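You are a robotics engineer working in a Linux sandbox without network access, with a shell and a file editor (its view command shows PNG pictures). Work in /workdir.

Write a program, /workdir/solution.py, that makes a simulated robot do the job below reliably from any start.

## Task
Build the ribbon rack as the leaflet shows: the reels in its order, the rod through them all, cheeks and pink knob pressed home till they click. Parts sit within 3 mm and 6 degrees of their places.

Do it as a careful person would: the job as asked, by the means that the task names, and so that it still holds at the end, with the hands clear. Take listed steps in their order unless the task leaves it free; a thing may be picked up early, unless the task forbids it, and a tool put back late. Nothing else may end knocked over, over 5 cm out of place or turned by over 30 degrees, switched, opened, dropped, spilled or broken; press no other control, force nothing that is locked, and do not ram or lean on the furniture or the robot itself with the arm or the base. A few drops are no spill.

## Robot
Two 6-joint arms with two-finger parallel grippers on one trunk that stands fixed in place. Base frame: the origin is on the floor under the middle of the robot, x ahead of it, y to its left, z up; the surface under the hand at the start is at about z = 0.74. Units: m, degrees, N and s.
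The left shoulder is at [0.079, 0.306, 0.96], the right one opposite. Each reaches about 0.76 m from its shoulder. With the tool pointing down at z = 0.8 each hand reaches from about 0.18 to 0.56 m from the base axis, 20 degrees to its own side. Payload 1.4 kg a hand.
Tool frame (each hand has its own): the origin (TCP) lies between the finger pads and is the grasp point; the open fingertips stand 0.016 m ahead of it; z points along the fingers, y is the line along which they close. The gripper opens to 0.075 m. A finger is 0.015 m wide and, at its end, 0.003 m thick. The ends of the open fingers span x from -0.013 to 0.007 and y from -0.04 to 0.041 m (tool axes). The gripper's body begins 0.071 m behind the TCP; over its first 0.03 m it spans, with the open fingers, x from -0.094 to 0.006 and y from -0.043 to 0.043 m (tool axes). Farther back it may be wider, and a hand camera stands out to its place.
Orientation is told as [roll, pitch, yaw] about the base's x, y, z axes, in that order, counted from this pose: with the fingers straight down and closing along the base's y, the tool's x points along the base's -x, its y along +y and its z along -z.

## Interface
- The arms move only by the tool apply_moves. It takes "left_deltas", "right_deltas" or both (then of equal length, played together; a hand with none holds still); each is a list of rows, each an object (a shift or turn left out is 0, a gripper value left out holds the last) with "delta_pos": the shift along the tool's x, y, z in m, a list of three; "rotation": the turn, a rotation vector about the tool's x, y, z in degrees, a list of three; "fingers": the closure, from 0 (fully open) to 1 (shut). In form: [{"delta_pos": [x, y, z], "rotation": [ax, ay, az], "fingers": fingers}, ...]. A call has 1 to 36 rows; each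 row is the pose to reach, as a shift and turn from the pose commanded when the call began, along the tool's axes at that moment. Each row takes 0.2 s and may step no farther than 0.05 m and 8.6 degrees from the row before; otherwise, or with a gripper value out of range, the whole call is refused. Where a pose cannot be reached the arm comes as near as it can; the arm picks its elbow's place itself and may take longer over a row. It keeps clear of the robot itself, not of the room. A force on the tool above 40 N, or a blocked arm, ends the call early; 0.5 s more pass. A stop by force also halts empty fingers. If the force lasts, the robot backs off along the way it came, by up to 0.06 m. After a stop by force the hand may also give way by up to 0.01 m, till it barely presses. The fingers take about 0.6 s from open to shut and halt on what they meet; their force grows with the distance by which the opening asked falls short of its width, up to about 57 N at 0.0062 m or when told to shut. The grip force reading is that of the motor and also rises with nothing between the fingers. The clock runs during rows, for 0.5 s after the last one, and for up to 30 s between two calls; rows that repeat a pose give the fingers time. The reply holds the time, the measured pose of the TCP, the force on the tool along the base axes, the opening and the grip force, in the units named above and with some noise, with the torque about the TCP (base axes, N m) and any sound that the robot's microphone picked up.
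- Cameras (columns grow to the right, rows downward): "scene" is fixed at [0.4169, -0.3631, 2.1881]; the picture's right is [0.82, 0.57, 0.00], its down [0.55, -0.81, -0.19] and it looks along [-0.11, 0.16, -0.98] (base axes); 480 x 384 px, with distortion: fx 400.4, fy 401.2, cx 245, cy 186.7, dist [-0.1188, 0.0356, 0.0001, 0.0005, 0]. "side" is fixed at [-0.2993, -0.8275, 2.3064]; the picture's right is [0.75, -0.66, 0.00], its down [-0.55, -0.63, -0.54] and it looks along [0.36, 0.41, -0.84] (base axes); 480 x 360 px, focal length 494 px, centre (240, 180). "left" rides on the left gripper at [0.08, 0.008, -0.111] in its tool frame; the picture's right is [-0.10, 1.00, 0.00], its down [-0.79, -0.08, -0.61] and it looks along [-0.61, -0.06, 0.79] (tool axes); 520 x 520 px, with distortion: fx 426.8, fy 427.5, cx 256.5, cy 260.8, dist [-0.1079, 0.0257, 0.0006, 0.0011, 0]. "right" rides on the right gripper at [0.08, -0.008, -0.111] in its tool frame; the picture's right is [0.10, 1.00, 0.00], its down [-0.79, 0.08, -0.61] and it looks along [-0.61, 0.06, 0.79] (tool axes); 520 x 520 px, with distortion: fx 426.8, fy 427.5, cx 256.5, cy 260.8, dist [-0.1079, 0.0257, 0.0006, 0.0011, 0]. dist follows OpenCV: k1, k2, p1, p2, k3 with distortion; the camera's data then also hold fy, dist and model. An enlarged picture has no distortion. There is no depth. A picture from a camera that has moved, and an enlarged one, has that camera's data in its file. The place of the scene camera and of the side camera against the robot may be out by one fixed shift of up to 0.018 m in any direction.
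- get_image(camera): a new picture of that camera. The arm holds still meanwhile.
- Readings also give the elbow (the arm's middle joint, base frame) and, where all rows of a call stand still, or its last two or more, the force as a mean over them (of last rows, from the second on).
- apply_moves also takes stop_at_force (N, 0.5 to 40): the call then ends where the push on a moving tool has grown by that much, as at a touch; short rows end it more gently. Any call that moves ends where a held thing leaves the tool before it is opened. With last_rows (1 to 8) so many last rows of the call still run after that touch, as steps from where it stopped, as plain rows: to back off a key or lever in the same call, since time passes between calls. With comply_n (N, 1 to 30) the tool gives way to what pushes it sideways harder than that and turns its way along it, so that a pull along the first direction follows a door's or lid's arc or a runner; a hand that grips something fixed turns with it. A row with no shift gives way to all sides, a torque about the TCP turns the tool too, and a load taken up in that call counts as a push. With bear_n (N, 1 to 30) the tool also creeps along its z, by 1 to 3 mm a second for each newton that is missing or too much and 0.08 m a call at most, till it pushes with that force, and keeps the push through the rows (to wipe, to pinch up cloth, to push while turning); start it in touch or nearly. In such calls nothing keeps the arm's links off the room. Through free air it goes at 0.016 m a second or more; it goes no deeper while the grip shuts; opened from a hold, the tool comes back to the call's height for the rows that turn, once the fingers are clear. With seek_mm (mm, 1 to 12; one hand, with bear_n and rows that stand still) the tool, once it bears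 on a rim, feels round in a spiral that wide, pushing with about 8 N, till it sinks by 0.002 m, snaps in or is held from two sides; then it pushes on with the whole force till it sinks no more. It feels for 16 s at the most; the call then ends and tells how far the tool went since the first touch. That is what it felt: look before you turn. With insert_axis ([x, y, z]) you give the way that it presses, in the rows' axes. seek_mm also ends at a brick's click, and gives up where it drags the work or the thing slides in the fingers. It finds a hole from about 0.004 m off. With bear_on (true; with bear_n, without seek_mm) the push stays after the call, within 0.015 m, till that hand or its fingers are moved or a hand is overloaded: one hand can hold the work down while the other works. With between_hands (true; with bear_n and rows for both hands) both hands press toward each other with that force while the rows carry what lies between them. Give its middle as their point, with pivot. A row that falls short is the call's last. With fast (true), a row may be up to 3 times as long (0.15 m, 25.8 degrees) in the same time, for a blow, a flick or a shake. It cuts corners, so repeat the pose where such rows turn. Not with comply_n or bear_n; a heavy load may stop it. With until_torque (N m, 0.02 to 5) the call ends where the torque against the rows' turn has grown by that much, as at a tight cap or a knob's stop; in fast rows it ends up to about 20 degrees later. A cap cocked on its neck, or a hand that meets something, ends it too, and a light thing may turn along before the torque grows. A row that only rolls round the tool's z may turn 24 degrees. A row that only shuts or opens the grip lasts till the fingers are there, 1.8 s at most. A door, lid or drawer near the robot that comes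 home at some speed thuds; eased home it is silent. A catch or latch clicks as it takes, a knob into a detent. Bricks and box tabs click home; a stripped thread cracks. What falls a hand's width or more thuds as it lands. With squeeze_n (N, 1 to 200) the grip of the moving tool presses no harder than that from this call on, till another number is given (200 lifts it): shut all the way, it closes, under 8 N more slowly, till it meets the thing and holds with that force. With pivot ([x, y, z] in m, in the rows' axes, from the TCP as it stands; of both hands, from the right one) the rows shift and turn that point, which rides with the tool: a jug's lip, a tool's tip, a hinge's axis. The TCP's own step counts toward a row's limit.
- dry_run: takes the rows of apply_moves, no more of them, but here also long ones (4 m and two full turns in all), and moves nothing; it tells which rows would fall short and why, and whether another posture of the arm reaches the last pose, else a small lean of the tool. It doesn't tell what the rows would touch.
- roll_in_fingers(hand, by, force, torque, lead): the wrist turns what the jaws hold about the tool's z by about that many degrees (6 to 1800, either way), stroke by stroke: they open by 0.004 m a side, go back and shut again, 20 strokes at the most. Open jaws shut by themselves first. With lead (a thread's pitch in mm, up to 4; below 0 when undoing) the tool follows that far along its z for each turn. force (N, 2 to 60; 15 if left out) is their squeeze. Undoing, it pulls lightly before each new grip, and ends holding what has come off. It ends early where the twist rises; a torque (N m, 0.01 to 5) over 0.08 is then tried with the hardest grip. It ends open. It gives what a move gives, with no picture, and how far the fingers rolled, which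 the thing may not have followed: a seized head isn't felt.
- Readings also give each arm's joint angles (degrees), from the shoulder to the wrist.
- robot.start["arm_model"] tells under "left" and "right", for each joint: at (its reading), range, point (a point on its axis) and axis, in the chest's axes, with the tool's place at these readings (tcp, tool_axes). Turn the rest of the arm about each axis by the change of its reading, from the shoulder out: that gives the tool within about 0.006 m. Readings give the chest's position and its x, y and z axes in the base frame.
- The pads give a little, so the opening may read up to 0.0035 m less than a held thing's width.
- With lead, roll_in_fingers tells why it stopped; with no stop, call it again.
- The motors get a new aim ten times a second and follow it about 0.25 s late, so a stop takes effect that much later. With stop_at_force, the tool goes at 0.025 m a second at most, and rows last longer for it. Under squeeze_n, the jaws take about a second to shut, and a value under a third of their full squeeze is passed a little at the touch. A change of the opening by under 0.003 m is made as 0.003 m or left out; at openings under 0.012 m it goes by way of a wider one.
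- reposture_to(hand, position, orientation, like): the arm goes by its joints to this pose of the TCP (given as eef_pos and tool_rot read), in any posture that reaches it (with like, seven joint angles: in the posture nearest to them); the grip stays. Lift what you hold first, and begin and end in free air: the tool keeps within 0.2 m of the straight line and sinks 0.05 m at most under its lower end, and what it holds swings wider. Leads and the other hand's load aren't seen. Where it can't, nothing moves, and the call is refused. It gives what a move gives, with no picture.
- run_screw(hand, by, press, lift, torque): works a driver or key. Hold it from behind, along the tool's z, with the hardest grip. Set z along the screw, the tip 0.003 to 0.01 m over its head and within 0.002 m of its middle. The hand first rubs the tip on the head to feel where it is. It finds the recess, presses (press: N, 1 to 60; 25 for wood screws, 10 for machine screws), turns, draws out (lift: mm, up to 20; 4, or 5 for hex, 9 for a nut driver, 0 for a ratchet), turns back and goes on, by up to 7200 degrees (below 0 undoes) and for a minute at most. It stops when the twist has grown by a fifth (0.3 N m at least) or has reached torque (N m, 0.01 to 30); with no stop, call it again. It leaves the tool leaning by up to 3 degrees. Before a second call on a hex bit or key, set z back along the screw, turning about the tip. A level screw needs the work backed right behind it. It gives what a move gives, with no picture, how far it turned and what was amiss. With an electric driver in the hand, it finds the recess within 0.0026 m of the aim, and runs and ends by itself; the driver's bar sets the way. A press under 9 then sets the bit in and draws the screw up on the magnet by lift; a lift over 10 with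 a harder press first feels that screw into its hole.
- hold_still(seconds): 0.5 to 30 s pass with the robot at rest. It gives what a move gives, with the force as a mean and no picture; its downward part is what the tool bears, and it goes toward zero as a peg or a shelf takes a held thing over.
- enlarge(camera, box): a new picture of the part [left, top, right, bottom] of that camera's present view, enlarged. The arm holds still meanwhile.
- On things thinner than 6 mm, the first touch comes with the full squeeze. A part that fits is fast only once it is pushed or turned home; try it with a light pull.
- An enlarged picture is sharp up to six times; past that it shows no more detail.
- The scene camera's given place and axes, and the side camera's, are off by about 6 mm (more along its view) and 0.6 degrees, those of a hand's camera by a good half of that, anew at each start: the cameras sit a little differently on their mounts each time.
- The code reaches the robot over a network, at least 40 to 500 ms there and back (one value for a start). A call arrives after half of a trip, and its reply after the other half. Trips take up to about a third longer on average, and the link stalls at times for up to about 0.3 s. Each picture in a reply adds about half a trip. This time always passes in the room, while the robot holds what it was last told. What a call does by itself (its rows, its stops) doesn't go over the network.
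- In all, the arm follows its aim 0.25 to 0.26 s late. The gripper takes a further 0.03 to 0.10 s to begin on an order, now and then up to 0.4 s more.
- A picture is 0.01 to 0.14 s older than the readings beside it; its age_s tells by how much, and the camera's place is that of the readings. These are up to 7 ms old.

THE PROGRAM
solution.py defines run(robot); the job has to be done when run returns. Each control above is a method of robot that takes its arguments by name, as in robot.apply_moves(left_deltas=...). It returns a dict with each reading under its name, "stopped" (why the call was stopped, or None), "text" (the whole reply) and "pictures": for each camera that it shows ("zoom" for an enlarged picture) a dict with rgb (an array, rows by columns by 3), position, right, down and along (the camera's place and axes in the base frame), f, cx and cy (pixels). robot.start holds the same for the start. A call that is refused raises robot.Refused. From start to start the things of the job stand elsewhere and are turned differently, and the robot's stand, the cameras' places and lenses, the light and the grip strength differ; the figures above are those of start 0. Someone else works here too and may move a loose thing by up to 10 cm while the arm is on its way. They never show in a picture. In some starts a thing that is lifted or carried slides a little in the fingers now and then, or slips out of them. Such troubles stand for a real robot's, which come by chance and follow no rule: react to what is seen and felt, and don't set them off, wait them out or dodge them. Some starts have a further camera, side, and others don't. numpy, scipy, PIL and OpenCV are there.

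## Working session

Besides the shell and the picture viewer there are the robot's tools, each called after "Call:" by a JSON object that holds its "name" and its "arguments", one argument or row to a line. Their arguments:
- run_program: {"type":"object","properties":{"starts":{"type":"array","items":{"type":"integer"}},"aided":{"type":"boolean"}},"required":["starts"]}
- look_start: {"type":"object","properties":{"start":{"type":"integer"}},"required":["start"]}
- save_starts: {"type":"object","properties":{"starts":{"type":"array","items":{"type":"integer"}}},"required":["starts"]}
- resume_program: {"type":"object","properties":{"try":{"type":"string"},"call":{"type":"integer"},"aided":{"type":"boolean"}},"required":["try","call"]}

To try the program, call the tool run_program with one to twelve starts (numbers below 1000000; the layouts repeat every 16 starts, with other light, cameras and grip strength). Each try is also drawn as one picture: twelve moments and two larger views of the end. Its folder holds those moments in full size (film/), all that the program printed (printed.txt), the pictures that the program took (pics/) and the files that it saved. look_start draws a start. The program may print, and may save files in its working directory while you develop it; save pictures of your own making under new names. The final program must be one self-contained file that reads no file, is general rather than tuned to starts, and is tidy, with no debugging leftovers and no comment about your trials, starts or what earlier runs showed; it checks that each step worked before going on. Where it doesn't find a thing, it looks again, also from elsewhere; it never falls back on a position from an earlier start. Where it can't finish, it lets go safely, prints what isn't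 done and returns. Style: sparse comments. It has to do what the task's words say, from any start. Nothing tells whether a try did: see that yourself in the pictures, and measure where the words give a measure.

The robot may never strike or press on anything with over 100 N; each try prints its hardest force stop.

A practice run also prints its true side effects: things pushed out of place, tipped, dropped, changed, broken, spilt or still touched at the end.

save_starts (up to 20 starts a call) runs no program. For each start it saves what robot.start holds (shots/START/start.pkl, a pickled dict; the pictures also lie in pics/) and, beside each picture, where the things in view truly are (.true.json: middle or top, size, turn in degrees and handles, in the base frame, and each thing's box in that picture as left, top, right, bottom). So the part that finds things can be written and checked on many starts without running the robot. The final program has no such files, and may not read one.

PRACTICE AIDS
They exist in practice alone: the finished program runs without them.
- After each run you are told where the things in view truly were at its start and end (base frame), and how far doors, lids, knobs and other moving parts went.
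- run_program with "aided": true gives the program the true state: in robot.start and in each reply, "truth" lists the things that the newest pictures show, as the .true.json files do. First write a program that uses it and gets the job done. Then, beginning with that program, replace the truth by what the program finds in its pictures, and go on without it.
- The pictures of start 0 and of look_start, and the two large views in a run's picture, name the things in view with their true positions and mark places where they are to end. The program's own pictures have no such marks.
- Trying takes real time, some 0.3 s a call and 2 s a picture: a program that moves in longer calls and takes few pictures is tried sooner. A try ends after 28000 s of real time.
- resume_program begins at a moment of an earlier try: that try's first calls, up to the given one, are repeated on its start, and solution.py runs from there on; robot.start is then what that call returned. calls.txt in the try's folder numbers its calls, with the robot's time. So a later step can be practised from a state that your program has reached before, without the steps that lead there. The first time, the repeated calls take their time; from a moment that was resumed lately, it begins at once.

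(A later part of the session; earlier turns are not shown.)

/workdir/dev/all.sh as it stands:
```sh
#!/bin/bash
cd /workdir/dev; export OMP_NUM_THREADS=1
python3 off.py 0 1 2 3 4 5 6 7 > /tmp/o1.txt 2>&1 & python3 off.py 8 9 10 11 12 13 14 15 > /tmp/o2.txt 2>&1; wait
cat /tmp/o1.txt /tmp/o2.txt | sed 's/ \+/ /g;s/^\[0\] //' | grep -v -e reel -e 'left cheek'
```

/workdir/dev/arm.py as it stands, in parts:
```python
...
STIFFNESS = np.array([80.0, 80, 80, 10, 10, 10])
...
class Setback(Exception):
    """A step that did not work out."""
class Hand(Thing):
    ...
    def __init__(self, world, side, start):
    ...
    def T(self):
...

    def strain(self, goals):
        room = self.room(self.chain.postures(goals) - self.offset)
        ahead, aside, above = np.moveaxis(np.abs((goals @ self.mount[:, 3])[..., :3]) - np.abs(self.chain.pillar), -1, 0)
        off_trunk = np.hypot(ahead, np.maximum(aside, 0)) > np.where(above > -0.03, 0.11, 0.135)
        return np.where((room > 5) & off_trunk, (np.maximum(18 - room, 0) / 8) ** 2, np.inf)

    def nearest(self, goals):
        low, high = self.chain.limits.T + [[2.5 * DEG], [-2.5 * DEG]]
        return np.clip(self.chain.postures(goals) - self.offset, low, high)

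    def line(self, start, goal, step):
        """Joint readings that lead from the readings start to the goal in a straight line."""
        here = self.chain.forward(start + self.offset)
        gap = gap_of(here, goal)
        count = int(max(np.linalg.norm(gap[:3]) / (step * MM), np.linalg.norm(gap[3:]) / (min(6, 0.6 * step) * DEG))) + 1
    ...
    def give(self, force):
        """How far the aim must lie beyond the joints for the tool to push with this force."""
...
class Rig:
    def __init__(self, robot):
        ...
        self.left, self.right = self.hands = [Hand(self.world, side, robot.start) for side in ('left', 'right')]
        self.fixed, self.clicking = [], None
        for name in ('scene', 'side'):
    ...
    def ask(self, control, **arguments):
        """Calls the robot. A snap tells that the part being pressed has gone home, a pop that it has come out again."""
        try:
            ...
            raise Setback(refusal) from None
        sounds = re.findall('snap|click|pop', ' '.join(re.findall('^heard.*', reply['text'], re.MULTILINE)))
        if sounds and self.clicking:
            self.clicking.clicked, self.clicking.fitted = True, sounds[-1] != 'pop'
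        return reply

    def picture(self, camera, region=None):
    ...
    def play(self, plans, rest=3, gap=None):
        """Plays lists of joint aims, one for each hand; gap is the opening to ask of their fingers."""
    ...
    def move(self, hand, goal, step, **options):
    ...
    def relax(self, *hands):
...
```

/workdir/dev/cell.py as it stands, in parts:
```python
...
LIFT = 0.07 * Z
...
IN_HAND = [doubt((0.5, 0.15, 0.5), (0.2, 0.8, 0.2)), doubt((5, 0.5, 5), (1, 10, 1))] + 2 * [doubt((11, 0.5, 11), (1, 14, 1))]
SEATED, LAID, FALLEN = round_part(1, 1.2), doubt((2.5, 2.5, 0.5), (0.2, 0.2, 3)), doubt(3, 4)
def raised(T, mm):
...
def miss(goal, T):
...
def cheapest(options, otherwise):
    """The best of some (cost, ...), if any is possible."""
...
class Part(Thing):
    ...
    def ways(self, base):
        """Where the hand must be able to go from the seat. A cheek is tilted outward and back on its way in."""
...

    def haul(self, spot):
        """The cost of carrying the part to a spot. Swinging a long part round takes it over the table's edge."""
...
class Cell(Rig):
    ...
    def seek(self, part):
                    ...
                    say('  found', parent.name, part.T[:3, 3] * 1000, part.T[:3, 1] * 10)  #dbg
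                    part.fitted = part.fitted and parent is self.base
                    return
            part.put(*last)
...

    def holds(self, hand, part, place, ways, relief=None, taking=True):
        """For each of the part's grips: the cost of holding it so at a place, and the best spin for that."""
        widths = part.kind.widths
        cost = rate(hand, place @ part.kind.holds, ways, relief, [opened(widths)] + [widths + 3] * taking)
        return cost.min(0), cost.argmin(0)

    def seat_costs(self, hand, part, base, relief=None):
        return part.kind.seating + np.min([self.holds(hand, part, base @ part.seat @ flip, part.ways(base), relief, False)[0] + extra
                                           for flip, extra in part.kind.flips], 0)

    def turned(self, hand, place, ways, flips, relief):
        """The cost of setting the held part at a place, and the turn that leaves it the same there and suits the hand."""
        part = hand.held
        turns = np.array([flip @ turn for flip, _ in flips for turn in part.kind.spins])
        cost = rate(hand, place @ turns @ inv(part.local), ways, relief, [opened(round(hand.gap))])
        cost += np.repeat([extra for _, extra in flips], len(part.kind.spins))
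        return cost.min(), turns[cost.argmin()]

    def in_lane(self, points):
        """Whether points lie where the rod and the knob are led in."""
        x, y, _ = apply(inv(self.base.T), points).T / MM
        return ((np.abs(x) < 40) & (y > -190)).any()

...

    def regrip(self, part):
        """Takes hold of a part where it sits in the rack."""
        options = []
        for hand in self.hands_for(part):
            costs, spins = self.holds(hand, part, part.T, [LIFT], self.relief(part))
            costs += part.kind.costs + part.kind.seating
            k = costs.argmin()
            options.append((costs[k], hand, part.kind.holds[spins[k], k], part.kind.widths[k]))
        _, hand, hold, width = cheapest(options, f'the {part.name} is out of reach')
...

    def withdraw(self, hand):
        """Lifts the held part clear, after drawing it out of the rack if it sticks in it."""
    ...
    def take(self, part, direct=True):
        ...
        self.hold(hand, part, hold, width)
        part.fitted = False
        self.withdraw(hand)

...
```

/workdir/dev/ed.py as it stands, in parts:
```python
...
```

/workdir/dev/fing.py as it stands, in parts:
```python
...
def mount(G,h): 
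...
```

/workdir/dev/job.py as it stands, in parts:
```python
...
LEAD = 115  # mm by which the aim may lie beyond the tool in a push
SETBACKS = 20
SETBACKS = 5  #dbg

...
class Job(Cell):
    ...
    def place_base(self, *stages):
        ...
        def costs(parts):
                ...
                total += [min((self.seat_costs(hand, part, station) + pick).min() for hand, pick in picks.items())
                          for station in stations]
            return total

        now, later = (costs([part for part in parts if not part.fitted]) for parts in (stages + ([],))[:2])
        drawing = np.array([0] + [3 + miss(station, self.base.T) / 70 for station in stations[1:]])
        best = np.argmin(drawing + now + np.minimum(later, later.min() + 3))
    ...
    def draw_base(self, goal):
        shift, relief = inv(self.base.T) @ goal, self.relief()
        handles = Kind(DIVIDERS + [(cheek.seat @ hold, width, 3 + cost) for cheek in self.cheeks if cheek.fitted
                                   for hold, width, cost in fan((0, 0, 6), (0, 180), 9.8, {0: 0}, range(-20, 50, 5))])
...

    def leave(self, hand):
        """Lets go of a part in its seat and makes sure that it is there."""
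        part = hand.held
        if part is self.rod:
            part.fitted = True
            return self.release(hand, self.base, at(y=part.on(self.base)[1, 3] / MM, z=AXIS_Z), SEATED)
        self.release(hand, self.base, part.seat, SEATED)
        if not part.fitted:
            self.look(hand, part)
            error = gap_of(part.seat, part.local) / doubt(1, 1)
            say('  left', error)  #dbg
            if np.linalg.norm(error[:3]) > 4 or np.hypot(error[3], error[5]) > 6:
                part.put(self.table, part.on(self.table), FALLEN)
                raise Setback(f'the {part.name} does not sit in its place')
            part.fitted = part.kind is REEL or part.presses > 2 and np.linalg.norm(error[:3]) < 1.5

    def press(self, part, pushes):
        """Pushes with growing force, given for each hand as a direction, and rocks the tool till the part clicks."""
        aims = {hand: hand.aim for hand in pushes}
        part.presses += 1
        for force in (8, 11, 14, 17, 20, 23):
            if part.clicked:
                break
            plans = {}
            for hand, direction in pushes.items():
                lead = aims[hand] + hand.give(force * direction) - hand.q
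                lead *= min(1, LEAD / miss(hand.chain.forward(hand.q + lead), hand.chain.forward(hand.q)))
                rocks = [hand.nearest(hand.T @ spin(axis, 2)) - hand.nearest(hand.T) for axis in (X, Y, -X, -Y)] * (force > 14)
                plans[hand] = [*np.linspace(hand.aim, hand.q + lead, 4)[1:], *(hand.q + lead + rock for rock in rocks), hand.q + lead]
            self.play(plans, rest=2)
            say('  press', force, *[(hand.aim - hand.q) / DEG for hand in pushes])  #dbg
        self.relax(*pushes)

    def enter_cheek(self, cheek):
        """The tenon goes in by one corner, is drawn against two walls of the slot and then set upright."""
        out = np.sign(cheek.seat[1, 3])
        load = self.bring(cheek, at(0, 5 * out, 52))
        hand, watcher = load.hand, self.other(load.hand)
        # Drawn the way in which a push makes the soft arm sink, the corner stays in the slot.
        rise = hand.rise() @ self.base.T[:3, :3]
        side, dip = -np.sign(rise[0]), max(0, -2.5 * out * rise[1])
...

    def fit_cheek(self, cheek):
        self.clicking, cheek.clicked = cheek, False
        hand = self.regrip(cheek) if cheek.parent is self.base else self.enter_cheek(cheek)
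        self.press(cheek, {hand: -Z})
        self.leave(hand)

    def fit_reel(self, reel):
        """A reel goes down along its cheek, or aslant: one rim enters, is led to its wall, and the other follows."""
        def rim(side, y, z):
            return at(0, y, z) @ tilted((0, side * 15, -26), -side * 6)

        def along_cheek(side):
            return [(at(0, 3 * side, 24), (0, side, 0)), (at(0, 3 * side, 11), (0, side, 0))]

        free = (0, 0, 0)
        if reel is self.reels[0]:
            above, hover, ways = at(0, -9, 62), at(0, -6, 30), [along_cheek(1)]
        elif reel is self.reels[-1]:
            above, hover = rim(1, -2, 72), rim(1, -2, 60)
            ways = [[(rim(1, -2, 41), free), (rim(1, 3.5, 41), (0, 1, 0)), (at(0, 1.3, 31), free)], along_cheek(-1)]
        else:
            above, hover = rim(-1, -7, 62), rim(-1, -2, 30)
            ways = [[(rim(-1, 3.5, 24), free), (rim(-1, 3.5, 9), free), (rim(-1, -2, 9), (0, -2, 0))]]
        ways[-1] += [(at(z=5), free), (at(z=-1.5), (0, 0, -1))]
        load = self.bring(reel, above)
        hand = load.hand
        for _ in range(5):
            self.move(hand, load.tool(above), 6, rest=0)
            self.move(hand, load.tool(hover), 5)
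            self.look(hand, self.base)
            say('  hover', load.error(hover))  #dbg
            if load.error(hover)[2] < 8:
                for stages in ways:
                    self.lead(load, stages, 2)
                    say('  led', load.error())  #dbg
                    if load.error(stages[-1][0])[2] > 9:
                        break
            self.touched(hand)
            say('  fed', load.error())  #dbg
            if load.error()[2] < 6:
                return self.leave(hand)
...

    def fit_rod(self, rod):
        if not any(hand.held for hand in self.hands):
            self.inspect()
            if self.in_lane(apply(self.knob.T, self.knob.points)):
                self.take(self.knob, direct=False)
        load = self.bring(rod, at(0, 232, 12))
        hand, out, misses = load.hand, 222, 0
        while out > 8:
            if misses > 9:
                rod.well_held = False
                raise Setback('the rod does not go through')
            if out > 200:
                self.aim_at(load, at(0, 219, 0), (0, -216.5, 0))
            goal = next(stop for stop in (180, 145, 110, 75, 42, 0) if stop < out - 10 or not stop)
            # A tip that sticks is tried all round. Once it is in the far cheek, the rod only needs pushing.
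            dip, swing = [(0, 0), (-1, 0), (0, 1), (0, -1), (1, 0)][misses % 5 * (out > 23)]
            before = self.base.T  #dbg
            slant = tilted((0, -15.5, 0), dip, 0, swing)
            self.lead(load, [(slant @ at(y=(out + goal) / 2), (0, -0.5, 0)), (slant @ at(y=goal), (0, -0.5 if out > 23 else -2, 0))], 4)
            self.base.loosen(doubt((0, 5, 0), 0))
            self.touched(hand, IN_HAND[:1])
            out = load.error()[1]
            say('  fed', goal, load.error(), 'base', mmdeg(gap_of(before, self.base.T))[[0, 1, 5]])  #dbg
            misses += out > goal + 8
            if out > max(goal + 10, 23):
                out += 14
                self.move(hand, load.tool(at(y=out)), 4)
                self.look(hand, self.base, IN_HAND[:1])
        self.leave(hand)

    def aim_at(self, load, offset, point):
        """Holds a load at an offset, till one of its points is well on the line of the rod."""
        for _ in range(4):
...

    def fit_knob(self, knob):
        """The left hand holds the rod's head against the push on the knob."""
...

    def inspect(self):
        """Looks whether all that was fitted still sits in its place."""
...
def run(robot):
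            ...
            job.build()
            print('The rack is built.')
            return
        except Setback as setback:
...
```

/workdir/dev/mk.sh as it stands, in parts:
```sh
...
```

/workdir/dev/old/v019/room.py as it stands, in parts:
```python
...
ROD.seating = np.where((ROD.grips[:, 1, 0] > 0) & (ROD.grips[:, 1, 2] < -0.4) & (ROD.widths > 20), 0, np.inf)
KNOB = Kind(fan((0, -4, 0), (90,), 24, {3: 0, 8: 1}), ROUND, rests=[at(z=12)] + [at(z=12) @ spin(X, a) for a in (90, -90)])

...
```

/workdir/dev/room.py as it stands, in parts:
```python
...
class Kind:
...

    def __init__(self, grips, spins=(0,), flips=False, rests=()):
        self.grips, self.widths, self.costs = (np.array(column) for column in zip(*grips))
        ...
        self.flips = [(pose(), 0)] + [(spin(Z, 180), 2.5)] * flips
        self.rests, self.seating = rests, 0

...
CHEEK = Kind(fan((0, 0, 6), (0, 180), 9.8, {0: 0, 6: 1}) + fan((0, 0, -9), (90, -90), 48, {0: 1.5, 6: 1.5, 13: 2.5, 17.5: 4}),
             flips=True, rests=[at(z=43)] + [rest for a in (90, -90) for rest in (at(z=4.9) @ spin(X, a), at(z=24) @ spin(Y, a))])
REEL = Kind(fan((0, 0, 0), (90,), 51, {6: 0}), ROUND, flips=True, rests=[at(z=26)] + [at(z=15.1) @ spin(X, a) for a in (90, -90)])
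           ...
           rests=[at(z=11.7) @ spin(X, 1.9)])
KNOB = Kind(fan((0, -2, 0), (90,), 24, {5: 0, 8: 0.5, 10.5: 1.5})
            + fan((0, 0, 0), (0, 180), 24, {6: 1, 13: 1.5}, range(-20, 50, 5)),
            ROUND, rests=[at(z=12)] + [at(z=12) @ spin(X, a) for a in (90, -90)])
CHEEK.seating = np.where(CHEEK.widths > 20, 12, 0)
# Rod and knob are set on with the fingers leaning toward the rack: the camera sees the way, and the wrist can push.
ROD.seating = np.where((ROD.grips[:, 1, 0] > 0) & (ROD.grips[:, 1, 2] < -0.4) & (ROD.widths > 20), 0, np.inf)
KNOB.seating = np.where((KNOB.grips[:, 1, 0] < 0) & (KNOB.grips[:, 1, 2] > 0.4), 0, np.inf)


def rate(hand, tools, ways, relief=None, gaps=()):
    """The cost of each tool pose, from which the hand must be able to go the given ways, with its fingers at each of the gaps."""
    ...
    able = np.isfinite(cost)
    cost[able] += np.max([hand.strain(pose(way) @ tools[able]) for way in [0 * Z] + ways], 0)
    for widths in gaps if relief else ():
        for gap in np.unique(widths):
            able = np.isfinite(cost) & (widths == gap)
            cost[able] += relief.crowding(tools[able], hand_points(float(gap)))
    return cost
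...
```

```bash
cd /workdir/dev && cat > /tmp/p2.py <<'E'
from ed import *
swap('arm.py',"    def strain(self, goals):","    def nearest(",'''    def strain(self, goals):
        """The cost of how near each pose takes the joints to their limits, and the camera to the trunk."""
        room = self.room(self.chain.postures(goals) - self.offset)
        ahead, aside, above = np.moveaxis(np.abs((goals @ self.mount[:, 3])[..., :3]) - np.abs(self.chain.pillar), -1, 0)
        off_trunk = np.hypot(ahead, np.maximum(aside, 0)) / MM - np.where(above > -0.03, 110, 135)
        cost = (np.maximum(18 - room, 0) / 8) ** 2 + (np.maximum(30 - off_trunk, 0) / 12) ** 2
        return np.where((room > 5) & (off_trunk > 0), cost, np.inf)

    def softness(self, goals, way):
        """By how many mm the aim must lead the tool for each newton of a push along a way."""
        J = self.chain.jacobian(self.chain.postures(goals))
        return np.linalg.norm(J @ (way @ J / STIFFNESS)[..., None], axis=(-2, -1)) / MM

''')
edit('arm.py',("self.fixed, self.clicking = [], None","self.fixed, self.clicks = [], [0]"),
("""Calls the robot. A snap tells that the part being pressed has gone home, a pop that it has come out again.""","""Calls the robot and keeps count of the clicks. A pop undoes one."""),
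("""        sounds = re.findall('snap|click|pop', ' '.join(re.findall('^heard.*', reply['text'], re.MULTILINE)))
        if sounds and self.clicking:
            self.clicking.clicked, self.clicking.fitted = True, sounds[-1] != 'pop'
""","""        for sound in re.findall('snap|click|pop', str(reply.get('heard'))):
            self.clicks.append(self.clicks[-1] + (-1 if sound == 'pop' else 1))
"""))
edit('room.py',("def rate(hand, tools, ways, relief=None, gaps=()):","def rate(hand, tools, ways, relief=None, gaps=(), push=None):"),
("""for way in [0 * Z] + ways], 0)
""","""for way in [0 * Z] + ways], 0)
    if push is not None:
        able = np.isfinite(cost)
        cost[able] += (np.maximum(hand.softness(tools[able], push) - 4.4, 0) / 0.6) ** 2
"""),
("KNOB = Kind(fan((0, -2, 0), (90,)","KNOB = Kind(fan((0, -4, 0), (90,)"),
("""ROD.seating = np.where((ROD.grips[:, 1, 0] > 0) & (ROD.grips[:, 1, 2] < -0.4) & (ROD.widths > 20), 0, np.inf)
KNOB.seating = np.where((KNOB.grips[:, 1, 0] < 0) & (KNOB.grips[:, 1, 2] > 0.4), 0, np.inf)
""","""ROD.seating = np.where((ROD.grips[:, 1, 0] > 0.7) & (ROD.grips[:, 1, 2] < -0.4) & (ROD.widths > 20), 0, np.inf)
KNOB.seating = np.where((KNOB.grips[:, 1, 0] < -0.7) & (KNOB.grips[:, 1, 2] > 0.4), 0, np.inf)
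"""))
edit('cell.py',("""    def haul(self, spot):""",'''    def push(self, base):
        """The way in which the part is pressed."""
        return -base[:3, :3] @ unit(self.entry) if self.entry.any() else -Z

    def haul(self, spot):'''),
("def holds(self, hand, part, place, ways, relief=None, taking=True):","def holds(self, hand, part, place, ways, relief=None, taking=True, push=None):"),
("[opened(widths)] + [widths + 3] * taking)","[opened(widths)] + [widths + 3] * taking, push)"),
("""                    part.fitted = part.fitted and parent is self.base
""","""                    part.fitted = part.fitted and miss(part.on(self.base), part.seat) < 5
                    if part.fitted:
                        part.put(self.base, part.seat, SEATED)
"""))
swap('cell.py',"    def seat_costs(","    def turned(",'''    def seat_costs(self, hand, part, base, relief=None):
        push = part.push(base) if part.kind.clicks else None
        return part.kind.seating + np.min([extra + self.holds(hand, part, base @ part.seat @ flip, part.ways(base), relief, False, push)[0]
                                           for flip, extra in part.kind.flips], 0)

    def pressing_grip(self, part, place, relief=None):
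        """The cost, hand, hold and width of the best grip for pressing a part that sits at a place."""
        options = []
        for hand in self.hands_for(part):
            costs, spins = self.holds(hand, part, place, [LIFT], relief, push=part.push(place))
            costs += part.kind.costs + part.kind.seating
            k = costs.argmin()
            options.append((costs[k], hand, part.kind.holds[spins[k], k], part.kind.widths[k]))
        return min(options, key=lambda option: option[0])

''')
swap('cell.py',"    def regrip(","    def withdraw(",'''    def regrip(self, part):
        """Takes hold of a part where it sits in the rack."""
        _, hand, hold, width = cheapest([self.pressing_grip(part, part.T, self.relief(part))], f'the {part.name} is out of reach')
        say('regrip', part.name, _, tool_words(part.T @ hold))  #dbg
        self.hold(hand, part, hold, width, alone=not self.other(hand).held)
        return hand

''')
edit('room.py',("def __init__(self, grips, spins=(0,), flips=False, rests=()):","def __init__(self, grips, spins=(0,), flips=False, clicks=False, rests=()):"),
("self.rests, self.seating = rests, 0","self.rests, self.clicks, self.seating = rests, clicks, 0"),
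("flips=True, rests=[at(z=43)]","flips=True, clicks=True, rests=[at(z=43)]"),
("ROUND, rests=[at(z=12)]","ROUND, clicks=True, rests=[at(z=12)]"))
edit('job.py',("""                          for station in stations]
            return total
""","""                          for station in stations]
                if part is self.knob:
                    total += [self.pressing_grip(self.rod, station @ self.rod.seat)[0] for station in stations]
            return total
"""),("width, 3 + cost)","width, 8 + cost)"))
swap('job.py',"    def leave(","    def enter_cheek(",'''    def leave(self, hand):
        """Lets go of a part in its seat and makes sure that it is there."""
        part = hand.held
        if part is self.rod:
            part.fitted = True
            return self.release(hand, self.base, at(y=part.on(self.base)[1, 3] / MM, z=AXIS_Z), SEATED)
        self.release(hand, self.base, part.seat, SEATED)
        self.look(hand, part)
        error = gap_of(part.seat, part.local) / doubt(1, 1)
        say('  left', error)  #dbg
        part.fitted = np.linalg.norm(error[:3]) < 4 + 4 * (part is self.knob) and np.hypot(error[3], error[5]) < 6
        if not part.fitted:
            part.put(self.table, part.on(self.table), FALLEN)
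            raise Setback(f'the {part.name} does not sit in its place')

    def press(self, part, *hands):
        """Pushes with growing force, and rocks the tool, till the part clicks. Then lets go."""
        aims, mark = {hand: hand.aim for hand in hands}, len(self.clicks) - 1
        part.presses += 1
        for force in (8, 11, 14, 17, 20, 23):
            plans = {}
            for hand in hands:
                lead = aims[hand] + hand.give(force * hand.held.push(self.base.T)) - hand.q
                lead *= min(1, LEAD / miss(hand.chain.forward(hand.q + lead), hand.chain.forward(hand.q)))
                rocks = [hand.nearest(hand.T @ spin(axis, 2)) - hand.nearest(hand.T) for axis in (X, Y, -X, -Y)] * (force > 17)
                plans[hand] = [*np.linspace(hand.aim, hand.q + lead, 4)[1:], *(hand.q + lead + rock for rock in rocks), hand.q + lead]
            self.play(plans, rest=2)
            say('  press', force, *[miss(hand.chain.forward(hand.aim), hand.chain.forward(hand.q)) for hand in hands], *[Load(self.base, hand, pose()).error()[:3] for hand in hands])  #dbg
            if max(self.clicks[mark:]) > self.clicks[mark]:
                part.clicked, part.presses = True, 1
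                break
        self.relax(*hands)
        for hand in hands:
            self.leave(hand)

    def secure(self):
        """Presses again till as many clicks stand as parts need them, first those parts that gave none."""
        parts = [part for part in self.parts if part.fitted and part.kind.clicks]
        while self.clicks[-1] < len(parts):
            part = min(parts, key=lambda part: part.presses + 2 * part.clicked)
            if part.presses + 2 * part.clicked > 3:
                return
            self.park(*self.hands)
            hands = [self.back_rod()] if part is self.knob else []
            self.press(part, *hands, self.regrip(part))

''')
swap('job.py',"    def enter_cheek(","    def fit_reel(",'''    def fit_cheek(self, cheek):
        """The tenon goes in by one corner, is drawn against two walls of the slot and then set upright."""
        out = np.sign(cheek.seat[1, 3])
        load = self.bring(cheek, at(0, 5 * out, 52))
        hand, watcher = load.hand, self.other(load.hand)
        # Drawn the way in which a push makes the soft arm sink, the corner stays in the slot.
        rise = hand.rise() @ self.base.T[:3, :3]
        side, dip = -np.sign(rise[0]), max(0, -out * rise[1])

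        def corner(x, y, z, pitch=12, roll=6):
            return at(side * x, out * y, 12 + z) @ tilted((13 * side, 4.9 * out, -43), -out * roll, side * pitch)

        def legs(z):
            return [[(corner(-8, 3.5, z + 4), FREE), (corner(-8, 3.5, z), FREE),
                     (corner(-8, -6, z - 1 - dip), (0, -1, 0)), (corner(-8, -5, min(z, 0) - 3.5 - dip), (0, -1, 0))],
                    [(corner(-5, 0, -6), (1, 0, -0.5)), (corner(2, 2, -8, 12, 4), (3.5, 0.7, -1))],
                    [(corner(1, 1, -9, 6, 2), (2, 0.5, -4)), (pose(), (0, 0, -3.5))]]

        hover = corner(-8, 3.5, 14)
        self.move(hand, load.tool(corner(-8, 3.5, 40)), 8)
        yaws = yaw_of(self.base.T) / DEG - watcher.sign * np.array([75, 60, 45])
        self.track(self.behold(watcher, cheek.T[:3, 3] - 0.05 * Z, yaws, (40, 30, 50), 430, alone=False), self.base)
        self.look(hand, self.base)
        for height in (1, 1, -1, 1, 2.5, -1, 0):
            self.move(hand, load.tool(hover), 6)
            self.look(hand, self.base)
            view = self.zoom(watcher.camera, cheek.T[:3, 3] - 0.025 * Z, 70)
            self.track(view, self.base)
            self.refit(view, cheek, IN_HAND, 0.85)
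            say('  hover', load.error(hover))  #dbg
            if np.abs(load.error(hover)).max() < 6:
                for stages in legs(height):
                    self.lead(load, [(offset, np.multiply(push, (side, out, 1))) for offset, push in stages], 1.5)
                    say('     corner', (apply(inv(cheek.seat) @ cheek.on(self.base) @ inv(load.turn), np.array([13 * side, out * 4.9, -43]) * MM) / MM - [13 * side, out * 4.9, -31]) * [side, out, 1])  #dbg
                self.relax(hand)
                self.touched(hand)
                say('  fed', load.error())  #dbg
                if load.error()[2] < 7:
                    return self.press(cheek, hand)
            self.move(hand, raised(hand.T, 40 - load.error()[2]), 5, rest=0)
        cheek.well_held = False
        raise Setback(f'the {cheek.name} does not enter its slot')

''')
edit('job.py',("        free = (0, 0, 0)\n",""),("(rim(1, -2, 41), free)","(rim(1, -2, 41), FREE)"),("(at(0, 1.3, 31), free)","(at(0, 1.3, 31), FREE)"),
("(rim(-1, 3.5, 24), free), (rim(-1, 3.5, 9), free)","(rim(-1, 3.5, 24), FREE), (rim(-1, 3.5, 9), FREE)"),("(at(z=5), free)","(at(z=5), FREE)"),
("SETBACKS = 20\n","FREE = (0, 0, 0)\nSETBACKS = 20\n"))
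swap('job.py',"    def fit_knob(","    def inspect(",'''    def back_rod(self):
        """The left hand pushes the rod's head home and holds it against the push on the knob."""
        rod = Load(self.base, self.regrip(self.rod), pose())
        self.lead(rod, [(at(y=-1), (0, -1.5, 0))], 2)
        self.touched(rod.hand, IN_HAND[:1])
        say('  rod', rod.error())  #dbg
        return rod.hand

    def fit_knob(self, knob):
        load = self.bring(knob, at(0, -42, 8))
        rod = Load(self.base, self.back_rod(), pose())
        for _ in range(6):
            self.aim_at(load, at(y=-26), (0, 12, 0))
            self.lead(load, [(at(y=1), (0, 1.5, 0))], 2.5)
            self.base.loosen(upright(3, 1))
            self.track(self.picture(self.right.camera), self.base)
            say('  fed', load.error(), rod.error())  #dbg
            if load.error()[1] - rod.error()[1] > -11:
                # Upright fingers would press on the cheek.
                if knob.local[2, 1] < 0.6:
                    self.leave(self.right)
                    self.regrip(knob)
                return self.press(knob, *self.hands)
            self.relax(*self.hands)
        knob.well_held = False
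        raise Setback('the knob does not go on')

''')
edit('job.py',("""                if not part.fitted:
                    raise Setback(f'the {part.name} has not clicked home')
""","""                self.secure()
"""),
("""            print('The rack is built.')
""","""            print('The rack is built.' if job.clicks[-1] >= 3 else 'The rack is put together, but not all clicks were heard.')
"""))
edit('cell.py',("        part.fitted = False\n        self.withdraw(hand)","        part.fitted, part.clicked, part.presses = False, False, 0\n        self.withdraw(hand)"))
E
PYTHONPATH=.:$PYTHONPATH python3 /tmp/p2.py && ./mk.sh && sed -i "s/-e 'left cheek'//" all.sh && time ./all.sh
```

```text
== start 0
station 242 17.2 25.7 -> 4.7 inf 23.0 [ 454. -146.] 0 [379. -71.] -30
route right cheek 4.7 4.7 left yaw -12 lean 20 slope 0 9.8 True
route left cheek 0.0 0.0 left yaw -12 lean 15 slope 0 9.8 True
station 150 inf 0.0 -> 23.7 0.0 0.0 [379. -71.] -30 [379. -71.] -5
route rod 4.2 4.2 left yaw -102 lean 25 slope -10 24 True
route knob inf 12.7 left yaw -12 lean 10 slope 0 24 False
11.3 10.0
== start 1
station 198 0.0 inf -> 0.0 inf 26.7 [439. 73.] -20 [439. 73.] -20
route right cheek 0.0 0.0 left yaw -10 lean 15 slope 0 9.8 True
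route left cheek 0.0 0.0 left yaw -10 lean 15 slope 0 9.8 True
station 198 inf 0.0 -> 26.9 0.0 0.0 [439. 73.] -20 [364. 23.] 12
route rod inf 14.3 left yaw 80 lean -0 slope 0 24 False
route knob inf 13.6 left yaw -10 lean 15 slope 0 24 False
8.2 15.5
== start 2
station 164 35.3 76.4 -> 1.1 48.0 35.5 [564. 40.] -4 [439. 90.] 6
route right cheek 0.9 0.9 left yaw 6 lean 20 slope 0 9.8 True
route left cheek 0.2 0.2 left yaw 6 lean 25 slope 0 9.8 True
station 90 48.0 0.0 -> 35.5 0.0 0.0 [439. 90.] 6 [439. 15.] 6
route rod 4.7 4.7 left yaw -84 lean 25 slope -10 24 True
route knob inf 16.6 left yaw 6 lean 15 slope 0 24 False
6.6 8.3
== start 3
station 191 13.8 inf -> 0.5 21.6 19.8 [509. 20.] -22 [384. 20.] 0
route right cheek 0.4 0.4 left yaw 7 lean 20 slope 0 9.8 True
route left cheek 0.1 0.1 left yaw 7 lean 20 slope 0 9.8 True
station 78 21.6 0.0 -> 21.6 0.0 0.0 [384. 20.] 0 [384. 20.] 0
route rod 4.9 4.9 left yaw -83 lean 25 slope -10 24 True
route knob inf 14.2 left yaw 7 lean 10 slope 0 24 False
11.4 10.8
== start 4
station 276 1.0 19.2 -> 1.0 19.2 17.1 [385. 3.] -4 [385. 3.] -4
route right cheek 1.0 1.0 left yaw 17 lean 20 slope 0 9.8 True
route left cheek 0.0 0.0 left yaw 17 lean 15 slope 0 9.8 True
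station 276 19.2 0.0 -> 19.2 0.0 0.0 [385. 3.] -4 [385. 3.] -4
route rod 6.0 6.0 left yaw -73 lean 25 slope -10 24 True
route knob inf 14.3 left yaw 17 lean 10 slope 0 24 False
20.9 23.4
== start 5
station 200 12.4 18.4 -> 1.5 14.8 14.2 [470. -57.] -1 [370. -7.] 0
route right cheek 1.5 1.5 left yaw 11 lean 20 slope 0 9.8 True
route left cheek 0.0 0.0 left yaw 11 lean 15 slope 0 9.8 True
station 137 14.8 0.0 -> 14.8 0.0 0.0 [370. -7.] 0 [370. -7.] 0
route rod 1.6 1.6 left yaw -79 lean 25 slope 0 24 True
route knob inf 13.5 left yaw 11 lean 15 slope 0 24 False
16.4 16.6
== start 6
station 187 12.1 33.8 -> 0.5 26.7 25.9 [473. 3.] 11 [348. 28.] 12
route right cheek 0.3 0.3 left yaw -4 lean 15 slope 0 9.8 True
route left cheek 0.2 0.2 left yaw -4 lean 5 slope 0 9.8 True
station 125 26.7 0.0 -> 26.7 0.0 0.0 [348. 28.] 12 [348. 28.] 12
route rod inf 14.2 left yaw 86 lean -0 slope 0 24 False
route knob inf 13.4 left yaw -4 lean 15 slope 0 24 False
15.6 22.2
== start 7
station 168 26.0 31.5 -> 12.0 22.3 22.1 [ 518. -138.] 6 [ 418. -113.] 12
route right cheek 34.2 5.8 left yaw 5 lean 30 slope 0 9.8 False
route left cheek 0.0 0.0 left yaw 5 lean 15 slope 0 9.8 True
station 143 22.3 0.0 -> 22.3 0.0 0.0 [ 418. -113.] 12 [ 418. -113.] 12
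route rod 1.5 1.5 left yaw -85 lean 30 slope 0 24 True
route knob inf 14.4 left yaw 5 lean 15 slope 0 24 False
13.6 19.9
== start 8
station 107 13.0 21.1 -> 3.2 inf 15.9 [484. -51.] -2 [434. -26.] -30
route right cheek 2.9 2.9 left yaw 6 lean 20 slope 0 9.8 True
route left cheek 0.3 0.3 left yaw 6 lean 15 slope 0 9.8 True
station 75 inf 0.0 -> 16.1 0.0 0.0 [434. -26.] -30 [409. -51.] -5
route rod 1.2 1.2 left yaw -84 lean 25 slope 0 24 True
route knob inf 13.5 left yaw 6 lean 15 slope 0 24 False
5.6 9.0
== start 9
station 137 13.5 23.4 -> 12.1 20.0 20.0 [ 421. -127.] -12 [ 421. -127.] 12
route right cheek 23.7 4.7 left yaw -2 lean 15 slope 0 9.8 False
route left cheek 0.1 0.1 left yaw -2 lean 20 slope 0 9.8 True
station 137 20.0 0.0 -> 20.0 0.0 0.0 [ 421. -127.] 12 [ 421. -127.] 12
route rod 1.5 1.5 left yaw -92 lean 30 slope 0 24 True
route knob inf 14.0 left yaw -2 lean 15 slope 0 24 False
8.0 11.3
== start 10
station 174 20.5 48.2 -> 0.9 inf 27.3 [514. -39.] -14 [439. 11.] -30
route right cheek 0.7 0.7 left yaw -4 lean 15 slope 0 9.8 True
route left cheek 0.2 0.2 left yaw -4 lean 15 slope 0 9.8 True
station 152 inf 0.0 -> 27.6 0.0 0.0 [439. 11.] -30 [389. -39.] 0
route rod inf 14.2 left yaw 86 lean -0 slope 0 24 False
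route knob inf 13.3 left yaw -4 lean 10 slope 0 24 False
7.5 13.3
== start 11
station 147 14.3 30.4 -> 1.0 16.5 15.4 [514. 24.] 2 [389. 24.] 6
route right cheek 1.0 1.0 left yaw 18 lean 20 slope 0 9.8 True
route left cheek 0.0 0.0 left yaw 18 lean 15 slope 0 9.8 True
station 62 16.5 0.0 -> 16.5 0.0 0.0 [389. 24.] 6 [389. 24.] 6
route rod 1.4 1.4 left yaw -72 lean 25 slope 0 24 True
route knob inf 14.2 left yaw 18 lean 10 slope 0 24 False
7.6 11.0
== start 12
station 128 1.9 32.2 -> 1.9 32.2 26.1 [420. 16.] -6 [420. 16.] -6
route right cheek 1.9 1.9 left yaw -5 lean 20 slope 0 9.8 True
route left cheek 0.0 0.0 left yaw -5 lean 15 slope 0 9.8 True
station 128 32.2 0.0 -> 26.4 0.0 0.0 [420. 16.] -6 [370. -9.] 6
route rod inf 14.1 left yaw 85 lean -0 slope 0 24 False
route knob inf 13.2 left yaw -5 lean 15 slope 0 24 False
7.0 15.6
== start 13
station 213 0.5 32.8 -> 0.5 32.8 26.3 [418. 56.] 3 [418. 56.] 3
route right cheek 0.5 0.5 left yaw 13 lean 20 slope 0 9.8 True
route left cheek 0.0 0.0 left yaw 13 lean 15 slope 0 9.8 True
station 213 32.8 0.0 -> 26.3 0.0 0.0 [418. 56.] 3 [343. 6.] 6
route rod inf 14.3 left yaw 103 lean -0 slope 0 24 False
route knob inf 13.7 left yaw 13 lean 10 slope 0 24 False
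10.2 22.6
== start 14
station 206 12.0 26.6 -> 0.4 18.0 16.9 [470. 22.] 6 [370. 22.] 6
route right cheek 0.3 0.3 left yaw 8 lean 20 slope 0 9.8 True
route left cheek 0.1 0.1 left yaw 8 lean 10 slope 0 9.8 True
station 134 18.0 0.0 -> 18.0 0.0 0.0 [370. 22.] 6 [370. 22.] 6
route rod 5.0 5.0 left yaw -82 lean 25 slope -10 24 True
route knob inf 13.7 left yaw 8 lean 15 slope 0 24 False
13.5 15.5
== start 15
station 153 17.3 42.7 -> 1.1 28.5 26.6 [490. -62.] -18 [390. 13.] 0
route right cheek 1.1 1.1 left yaw -11 lean 20 slope 0 9.8 True
route left cheek 0.1 0.1 left yaw -11 lean 20 slope 0 9.8 True
station 90 28.5 0.0 -> 28.5 0.0 0.0 [390. 13.] 0 [390. 13.] 0
route rod inf 14.6 left yaw 79 lean -0 slope 0 24 False
route knob inf 13.8 left yaw -11 lean 10 slope 0 24 False
10.0 15.6
real	3m55.269s
user	6m44.090s
sys	0m13.752s
```

```bash
cd /workdir/dev && cat > e14.py <<'E'
def _run(robot):
    j=resumed(robot);j.base.slack=upright(3,1)
    rod=j.rod;hand=j.left
    c,turn_=j.turned(hand,j.base.T@rod.seat,rod.ways(j.base.T),rod.kind.flips,None)
    turns=rod.kind.spins
    turn_=min(turns,key=lambda t:np.linalg.norm(turn_of(inv(rod.on(j.base))@t)))
    load=Load(j.base,hand,turn_)
    for dip,push in [(0,.5),(1,.5),(-1,.5),(1,1.2),(2,.5),(0,1.2)]*2:
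        j.aim_at(load,at(0,219,0),(0,-216.5,0));out=222;res=[];b0=j.base.T
        for goal in (180,145,110,75,42):
            d=dip*(goal<170)*(0.5 if goal<50 else 1)
            slant=tilted((0,-15.5,0),d,0,0)
            j.lead(load,[(slant@at(y=(out+goal)/2),(0,-push,0)),(slant@at(y=goal),(0,-push,0))],4)
            j.base.loosen(doubt((0,5,0),0));j.touched(hand,IN_HAND[:1])
            e=load.error();out=e[1];res.append(np.r_[out-goal,e[2],e[3]])
            if out>goal+16: break
        say('T',dip,push,*res,'base',mmdeg(gap_of(b0,j.base.T))[[0,1,5]])
        while out<215:
            out=min(out+70,228);j.move(hand,load.tool(at(y=out)),5);j.base.loosen(doubt((0,8,0),0));j.touched(hand,IN_HAND[:1]);out=load.error()[1]
        say('back',mmdeg(gap_of(b0,j.base.T))[[0,1,5]])
E
python3 res.py 025_start0 218 && ./mk.sh /tmp/res_state.py e14.py && grep -n '^\[21[5-9]\]' ../runs/025_start0/out.txt | cut -c1-150
```

```text
312:[215]       ~left: base=0.85 left cheek=0.67 red reel=1.00 moved [ 6.3 -1.   4.3 -0.4 -0.3  0.6] 0.5s
313:[215]       ~left: rod=0.85 moved [ 0.1  0.6  0.1 -0.  -0.1 -0.1] 0.1s
314:[215]       ~left: rod=0.81 moved [ 0.1  0.7  0.2 -0.  -0.2 -0.1] 0.1s
315:[215]       ~left: rod=0.80 moved [ 0.1  0.7  0.2 -0.  -0.2 -0.1] 0.1s
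316:[215]       ~left: rod=0.80 moved [ 0.1  0.7  0.2 -0.  -0.2 -0.1] 0.1s
317:[217]      lag left [-2.  -1.8 -1.1  3.  -1.4 -0.6] [ 0.5  0.4  0.  -0.7  0.1  0.6]
318:[218]       ~left: base=0.74 left cheek=0.48 moved [-1.8  0.7 -0.1 -0.   0.2 -0.1] 1.0s
319:[218]       ~left: rod=0.90 moved [ 0.   0.1  0.  -0.  -0.  -0. ] 0.1s
320:[218]   aim [ 0.6 -0.7  0.5] [-0.1 -0.7  0.  -0.1 -0.2  0.2]
```

Call:
{"name": "resume_program", "arguments": {
  "try": "025_start0",
  "call": 218
}}

```text
start 0: the program ran to its end; ended at 711 s after 104 calls; force stops 0; side effects: rb rod is still touched; picture: runs/028_start0/film.png
truly, at the start (base frame, m): ribbon rack base middle [0.454, -0.146, 0.759], turned -90.0 degrees; red ribbon reel middle [0.467, -0.541, 0.775], turned -3.0 degrees; yellow ribbon reel middle [0.349, -0.5, 0.775], turned -3.0 degrees; green ribbon reel middle [0.474, -0.391, 0.775], turned -2.0 degrees; blue ribbon reel middle [0.353, -0.42, 0.775], turned -2.0 degrees; purple ribbon reel middle [0.471, -0.466, 0.775], turned -3.0 degrees; rack rod middle [0.328, 0.223, 0.774], turned -12.0 degrees; rack cheek middle [0.485, 0.237, 0.782], turned -102.0 degrees; rack cheek middle [0.464, 0.139, 0.782], turned -102.0 degrees; end knob middle [0.392, 0.144, 0.764], turned -12.0 degrees; ribbon rack reel parts board middle [0.411, -0.463, 0.754], turned -93.0 degrees; ribbon rack frame parts board middle [0.416, 0.201, 0.756], turned -102.0 degrees; leaflet middle [0.696, -0.125, 0.873], turned -88.0 degrees
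truly, at the end (base frame, m): ribbon rack base middle [0.437, -0.129, 0.759], turned -74.0 degrees; red ribbon reel middle [0.418, -0.063, 0.787], turned -164.0 degrees; yellow ribbon reel middle [0.427, -0.096, 0.787], turned -164.0 degrees; green ribbon reel middle [0.437, -0.128, 0.787], turned 16.0 degrees; blue ribbon reel middle [0.446, -0.161, 0.787], turned -164.0 degrees; purple ribbon reel middle [0.455, -0.193, 0.787], turned 16.0 degrees; rack rod middle [0.372, 0.096, 0.795], turned 14.0 degrees; rack cheek middle [0.412, -0.043, 0.78], turned -75.0 degrees; rack cheek middle [0.461, -0.214, 0.78], turned -74.0 degrees; end knob middle [0.316, 0.048, 0.752], turned -4.0 degrees; ribbon rack frame parts board middle [0.416, 0.201, 0.756], turned -102.0 degrees; ribbon rack reel parts board middle [0.412, -0.463, 0.754], turned -93.0 degrees
```

```bash
cd /workdir/dev; W=200 ./o.sh 028 | grep -v aim
```

```text
== /workdir/runs/028_start0
[22] T 0 0.5 [-0.1 -0.9 -0.2] [2.4 -1.8 0. ] [11.1 0.5 0.2] [12.5 -0.3 0.1] [14.7 -0.2 0.6] base [-0.3 -5.8 0.3]
[28] back [-0.5 2.8 0.6]
[44] T 1 0.5 [0. -1. 0.] [2.5 1.6 1.3] [13.2 3.1 1.1] [3.2 2.3 0.8] [2.4 1.1 0.5] base [-0.1 -8.8 -0.4]
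[50] back [-0.3 6. -0.3]
[61] T -1 0.5 [3.3 -1.4 0.2] [9.2 -2.5 -0.4] [14.5 -2.1 -0.7] [20.3 -4.4 -1. ] base [-0.1 -15.4 0. ]
[65] back [-1. -1.8 0.2]
[72] T 1 1.2 [9.5 -4.2 -1.1] [26.4 -6.9 1.3] base [-0.7 -6.2 0.7]
[74] back [-1. 2.4 1.3]
[81] T 2 0.5 [3. 0. -0.2] [19.9 1.3 2.4] base [-0.7 -2.5 0.2]
[83] back [-0.3 5.8 0.8]
[94] T 0 1.2 [-3.7 -0.5 -1.4] [0.8 1.4 -1.5] [-2. 0. -1.6] [33.3 21.8 -4.2] base [5.5 -55.1 -2.6]
[98] back [4.7 -40.8 -2.6]
[104] Traceback (most recent call last):
 File "solution.py", line 2003, in _run
 self.look(load.hand, self.base)
 File "solution.py", line 1259, in look
 self.check(view, thing)
 File "solution.py", line 1254, in check
 raise Setback(f'the {thing.name} is not where it was')
<run_path>.Setback: the base is not where it was
```

```bash
cd /workdir/dev && cat > /tmp/p3.py <<'E'
from ed import *
swap('job.py',"    def fit_rod(","    def aim_at(",'''    def fit_rod(self, rod):
        """The rod goes in stage by stage, its tip a little low, as the bores of the reels are."""
        if not any(hand.held for hand in self.hands):
            self.inspect()
            if self.in_lane(apply(self.knob.T, self.knob.points)):
                self.take(self.knob, direct=False)
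        load = self.bring(rod, at(0, 232, 12))
        hand, out = load.hand, 222
        for goal, dip in ((180, 0.5), (145, 1), (110, 1), (75, 1), (42, 0.5), (0, 0)):
            # A tip that sticks is tried all round. Once it is in the far cheek, the rod only needs pushing.
            for lift, swing in [(0, 0), (1, 0), (0, 1), (0, -1), (-1, 0)] * 2:
                if out > 200:
                    self.aim_at(load, at(0, 219, 0), (0, -216.5, 0))
                slant, push = (tilted((0, -15.5, 0), dip - lift, 0, swing), 0.5) if out > 23 else (pose(), 2)
                before = self.base.T  #dbg
                self.lead(load, [(slant @ at(y=(out + goal) / 2), (0, -0.5, 0)), (slant @ at(y=goal), (0, -push, 0))], 4)
                self.base.loosen(doubt((0, 8, 0), 0))
                self.touched(hand, IN_HAND[:1])
                out = load.error()[1]
                say('  fed', goal, load.error(), 'base', mmdeg(gap_of(before, self.base.T))[[0, 1, 5]])  #dbg
                if out < goal + (15 if goal else 8):
                    break
                if out > 23:
                    out += 14
                    self.move(hand, load.tool(at(y=out)), 4)
                    self.look(hand, self.base, IN_HAND[:1])
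            else:
                rod.well_held = False
                raise Setback('the rod does not go through')
        self.leave(hand)

''')
E
PYTHONPATH=.:$PYTHONPATH python3 /tmp/p3.py && ./mk.sh && free -g && df -h /workdir | tail -1 && mkdir -p old/v029 && cp geo.py shapes.py see.py kin.py world.py find.py arm.py room.py cell.py job.py dbg.py old/v029/; python3 -m pyflakes ../solution.py 2>&1 | head
```

```text
               total        used        free      shared  buff/cache   available
Mem:               3           0           3           0           0           3
Swap:              0           0           0
/dev/vda        252G  5.3G   76G   7% /
python3.13: No module named pyflakes
```

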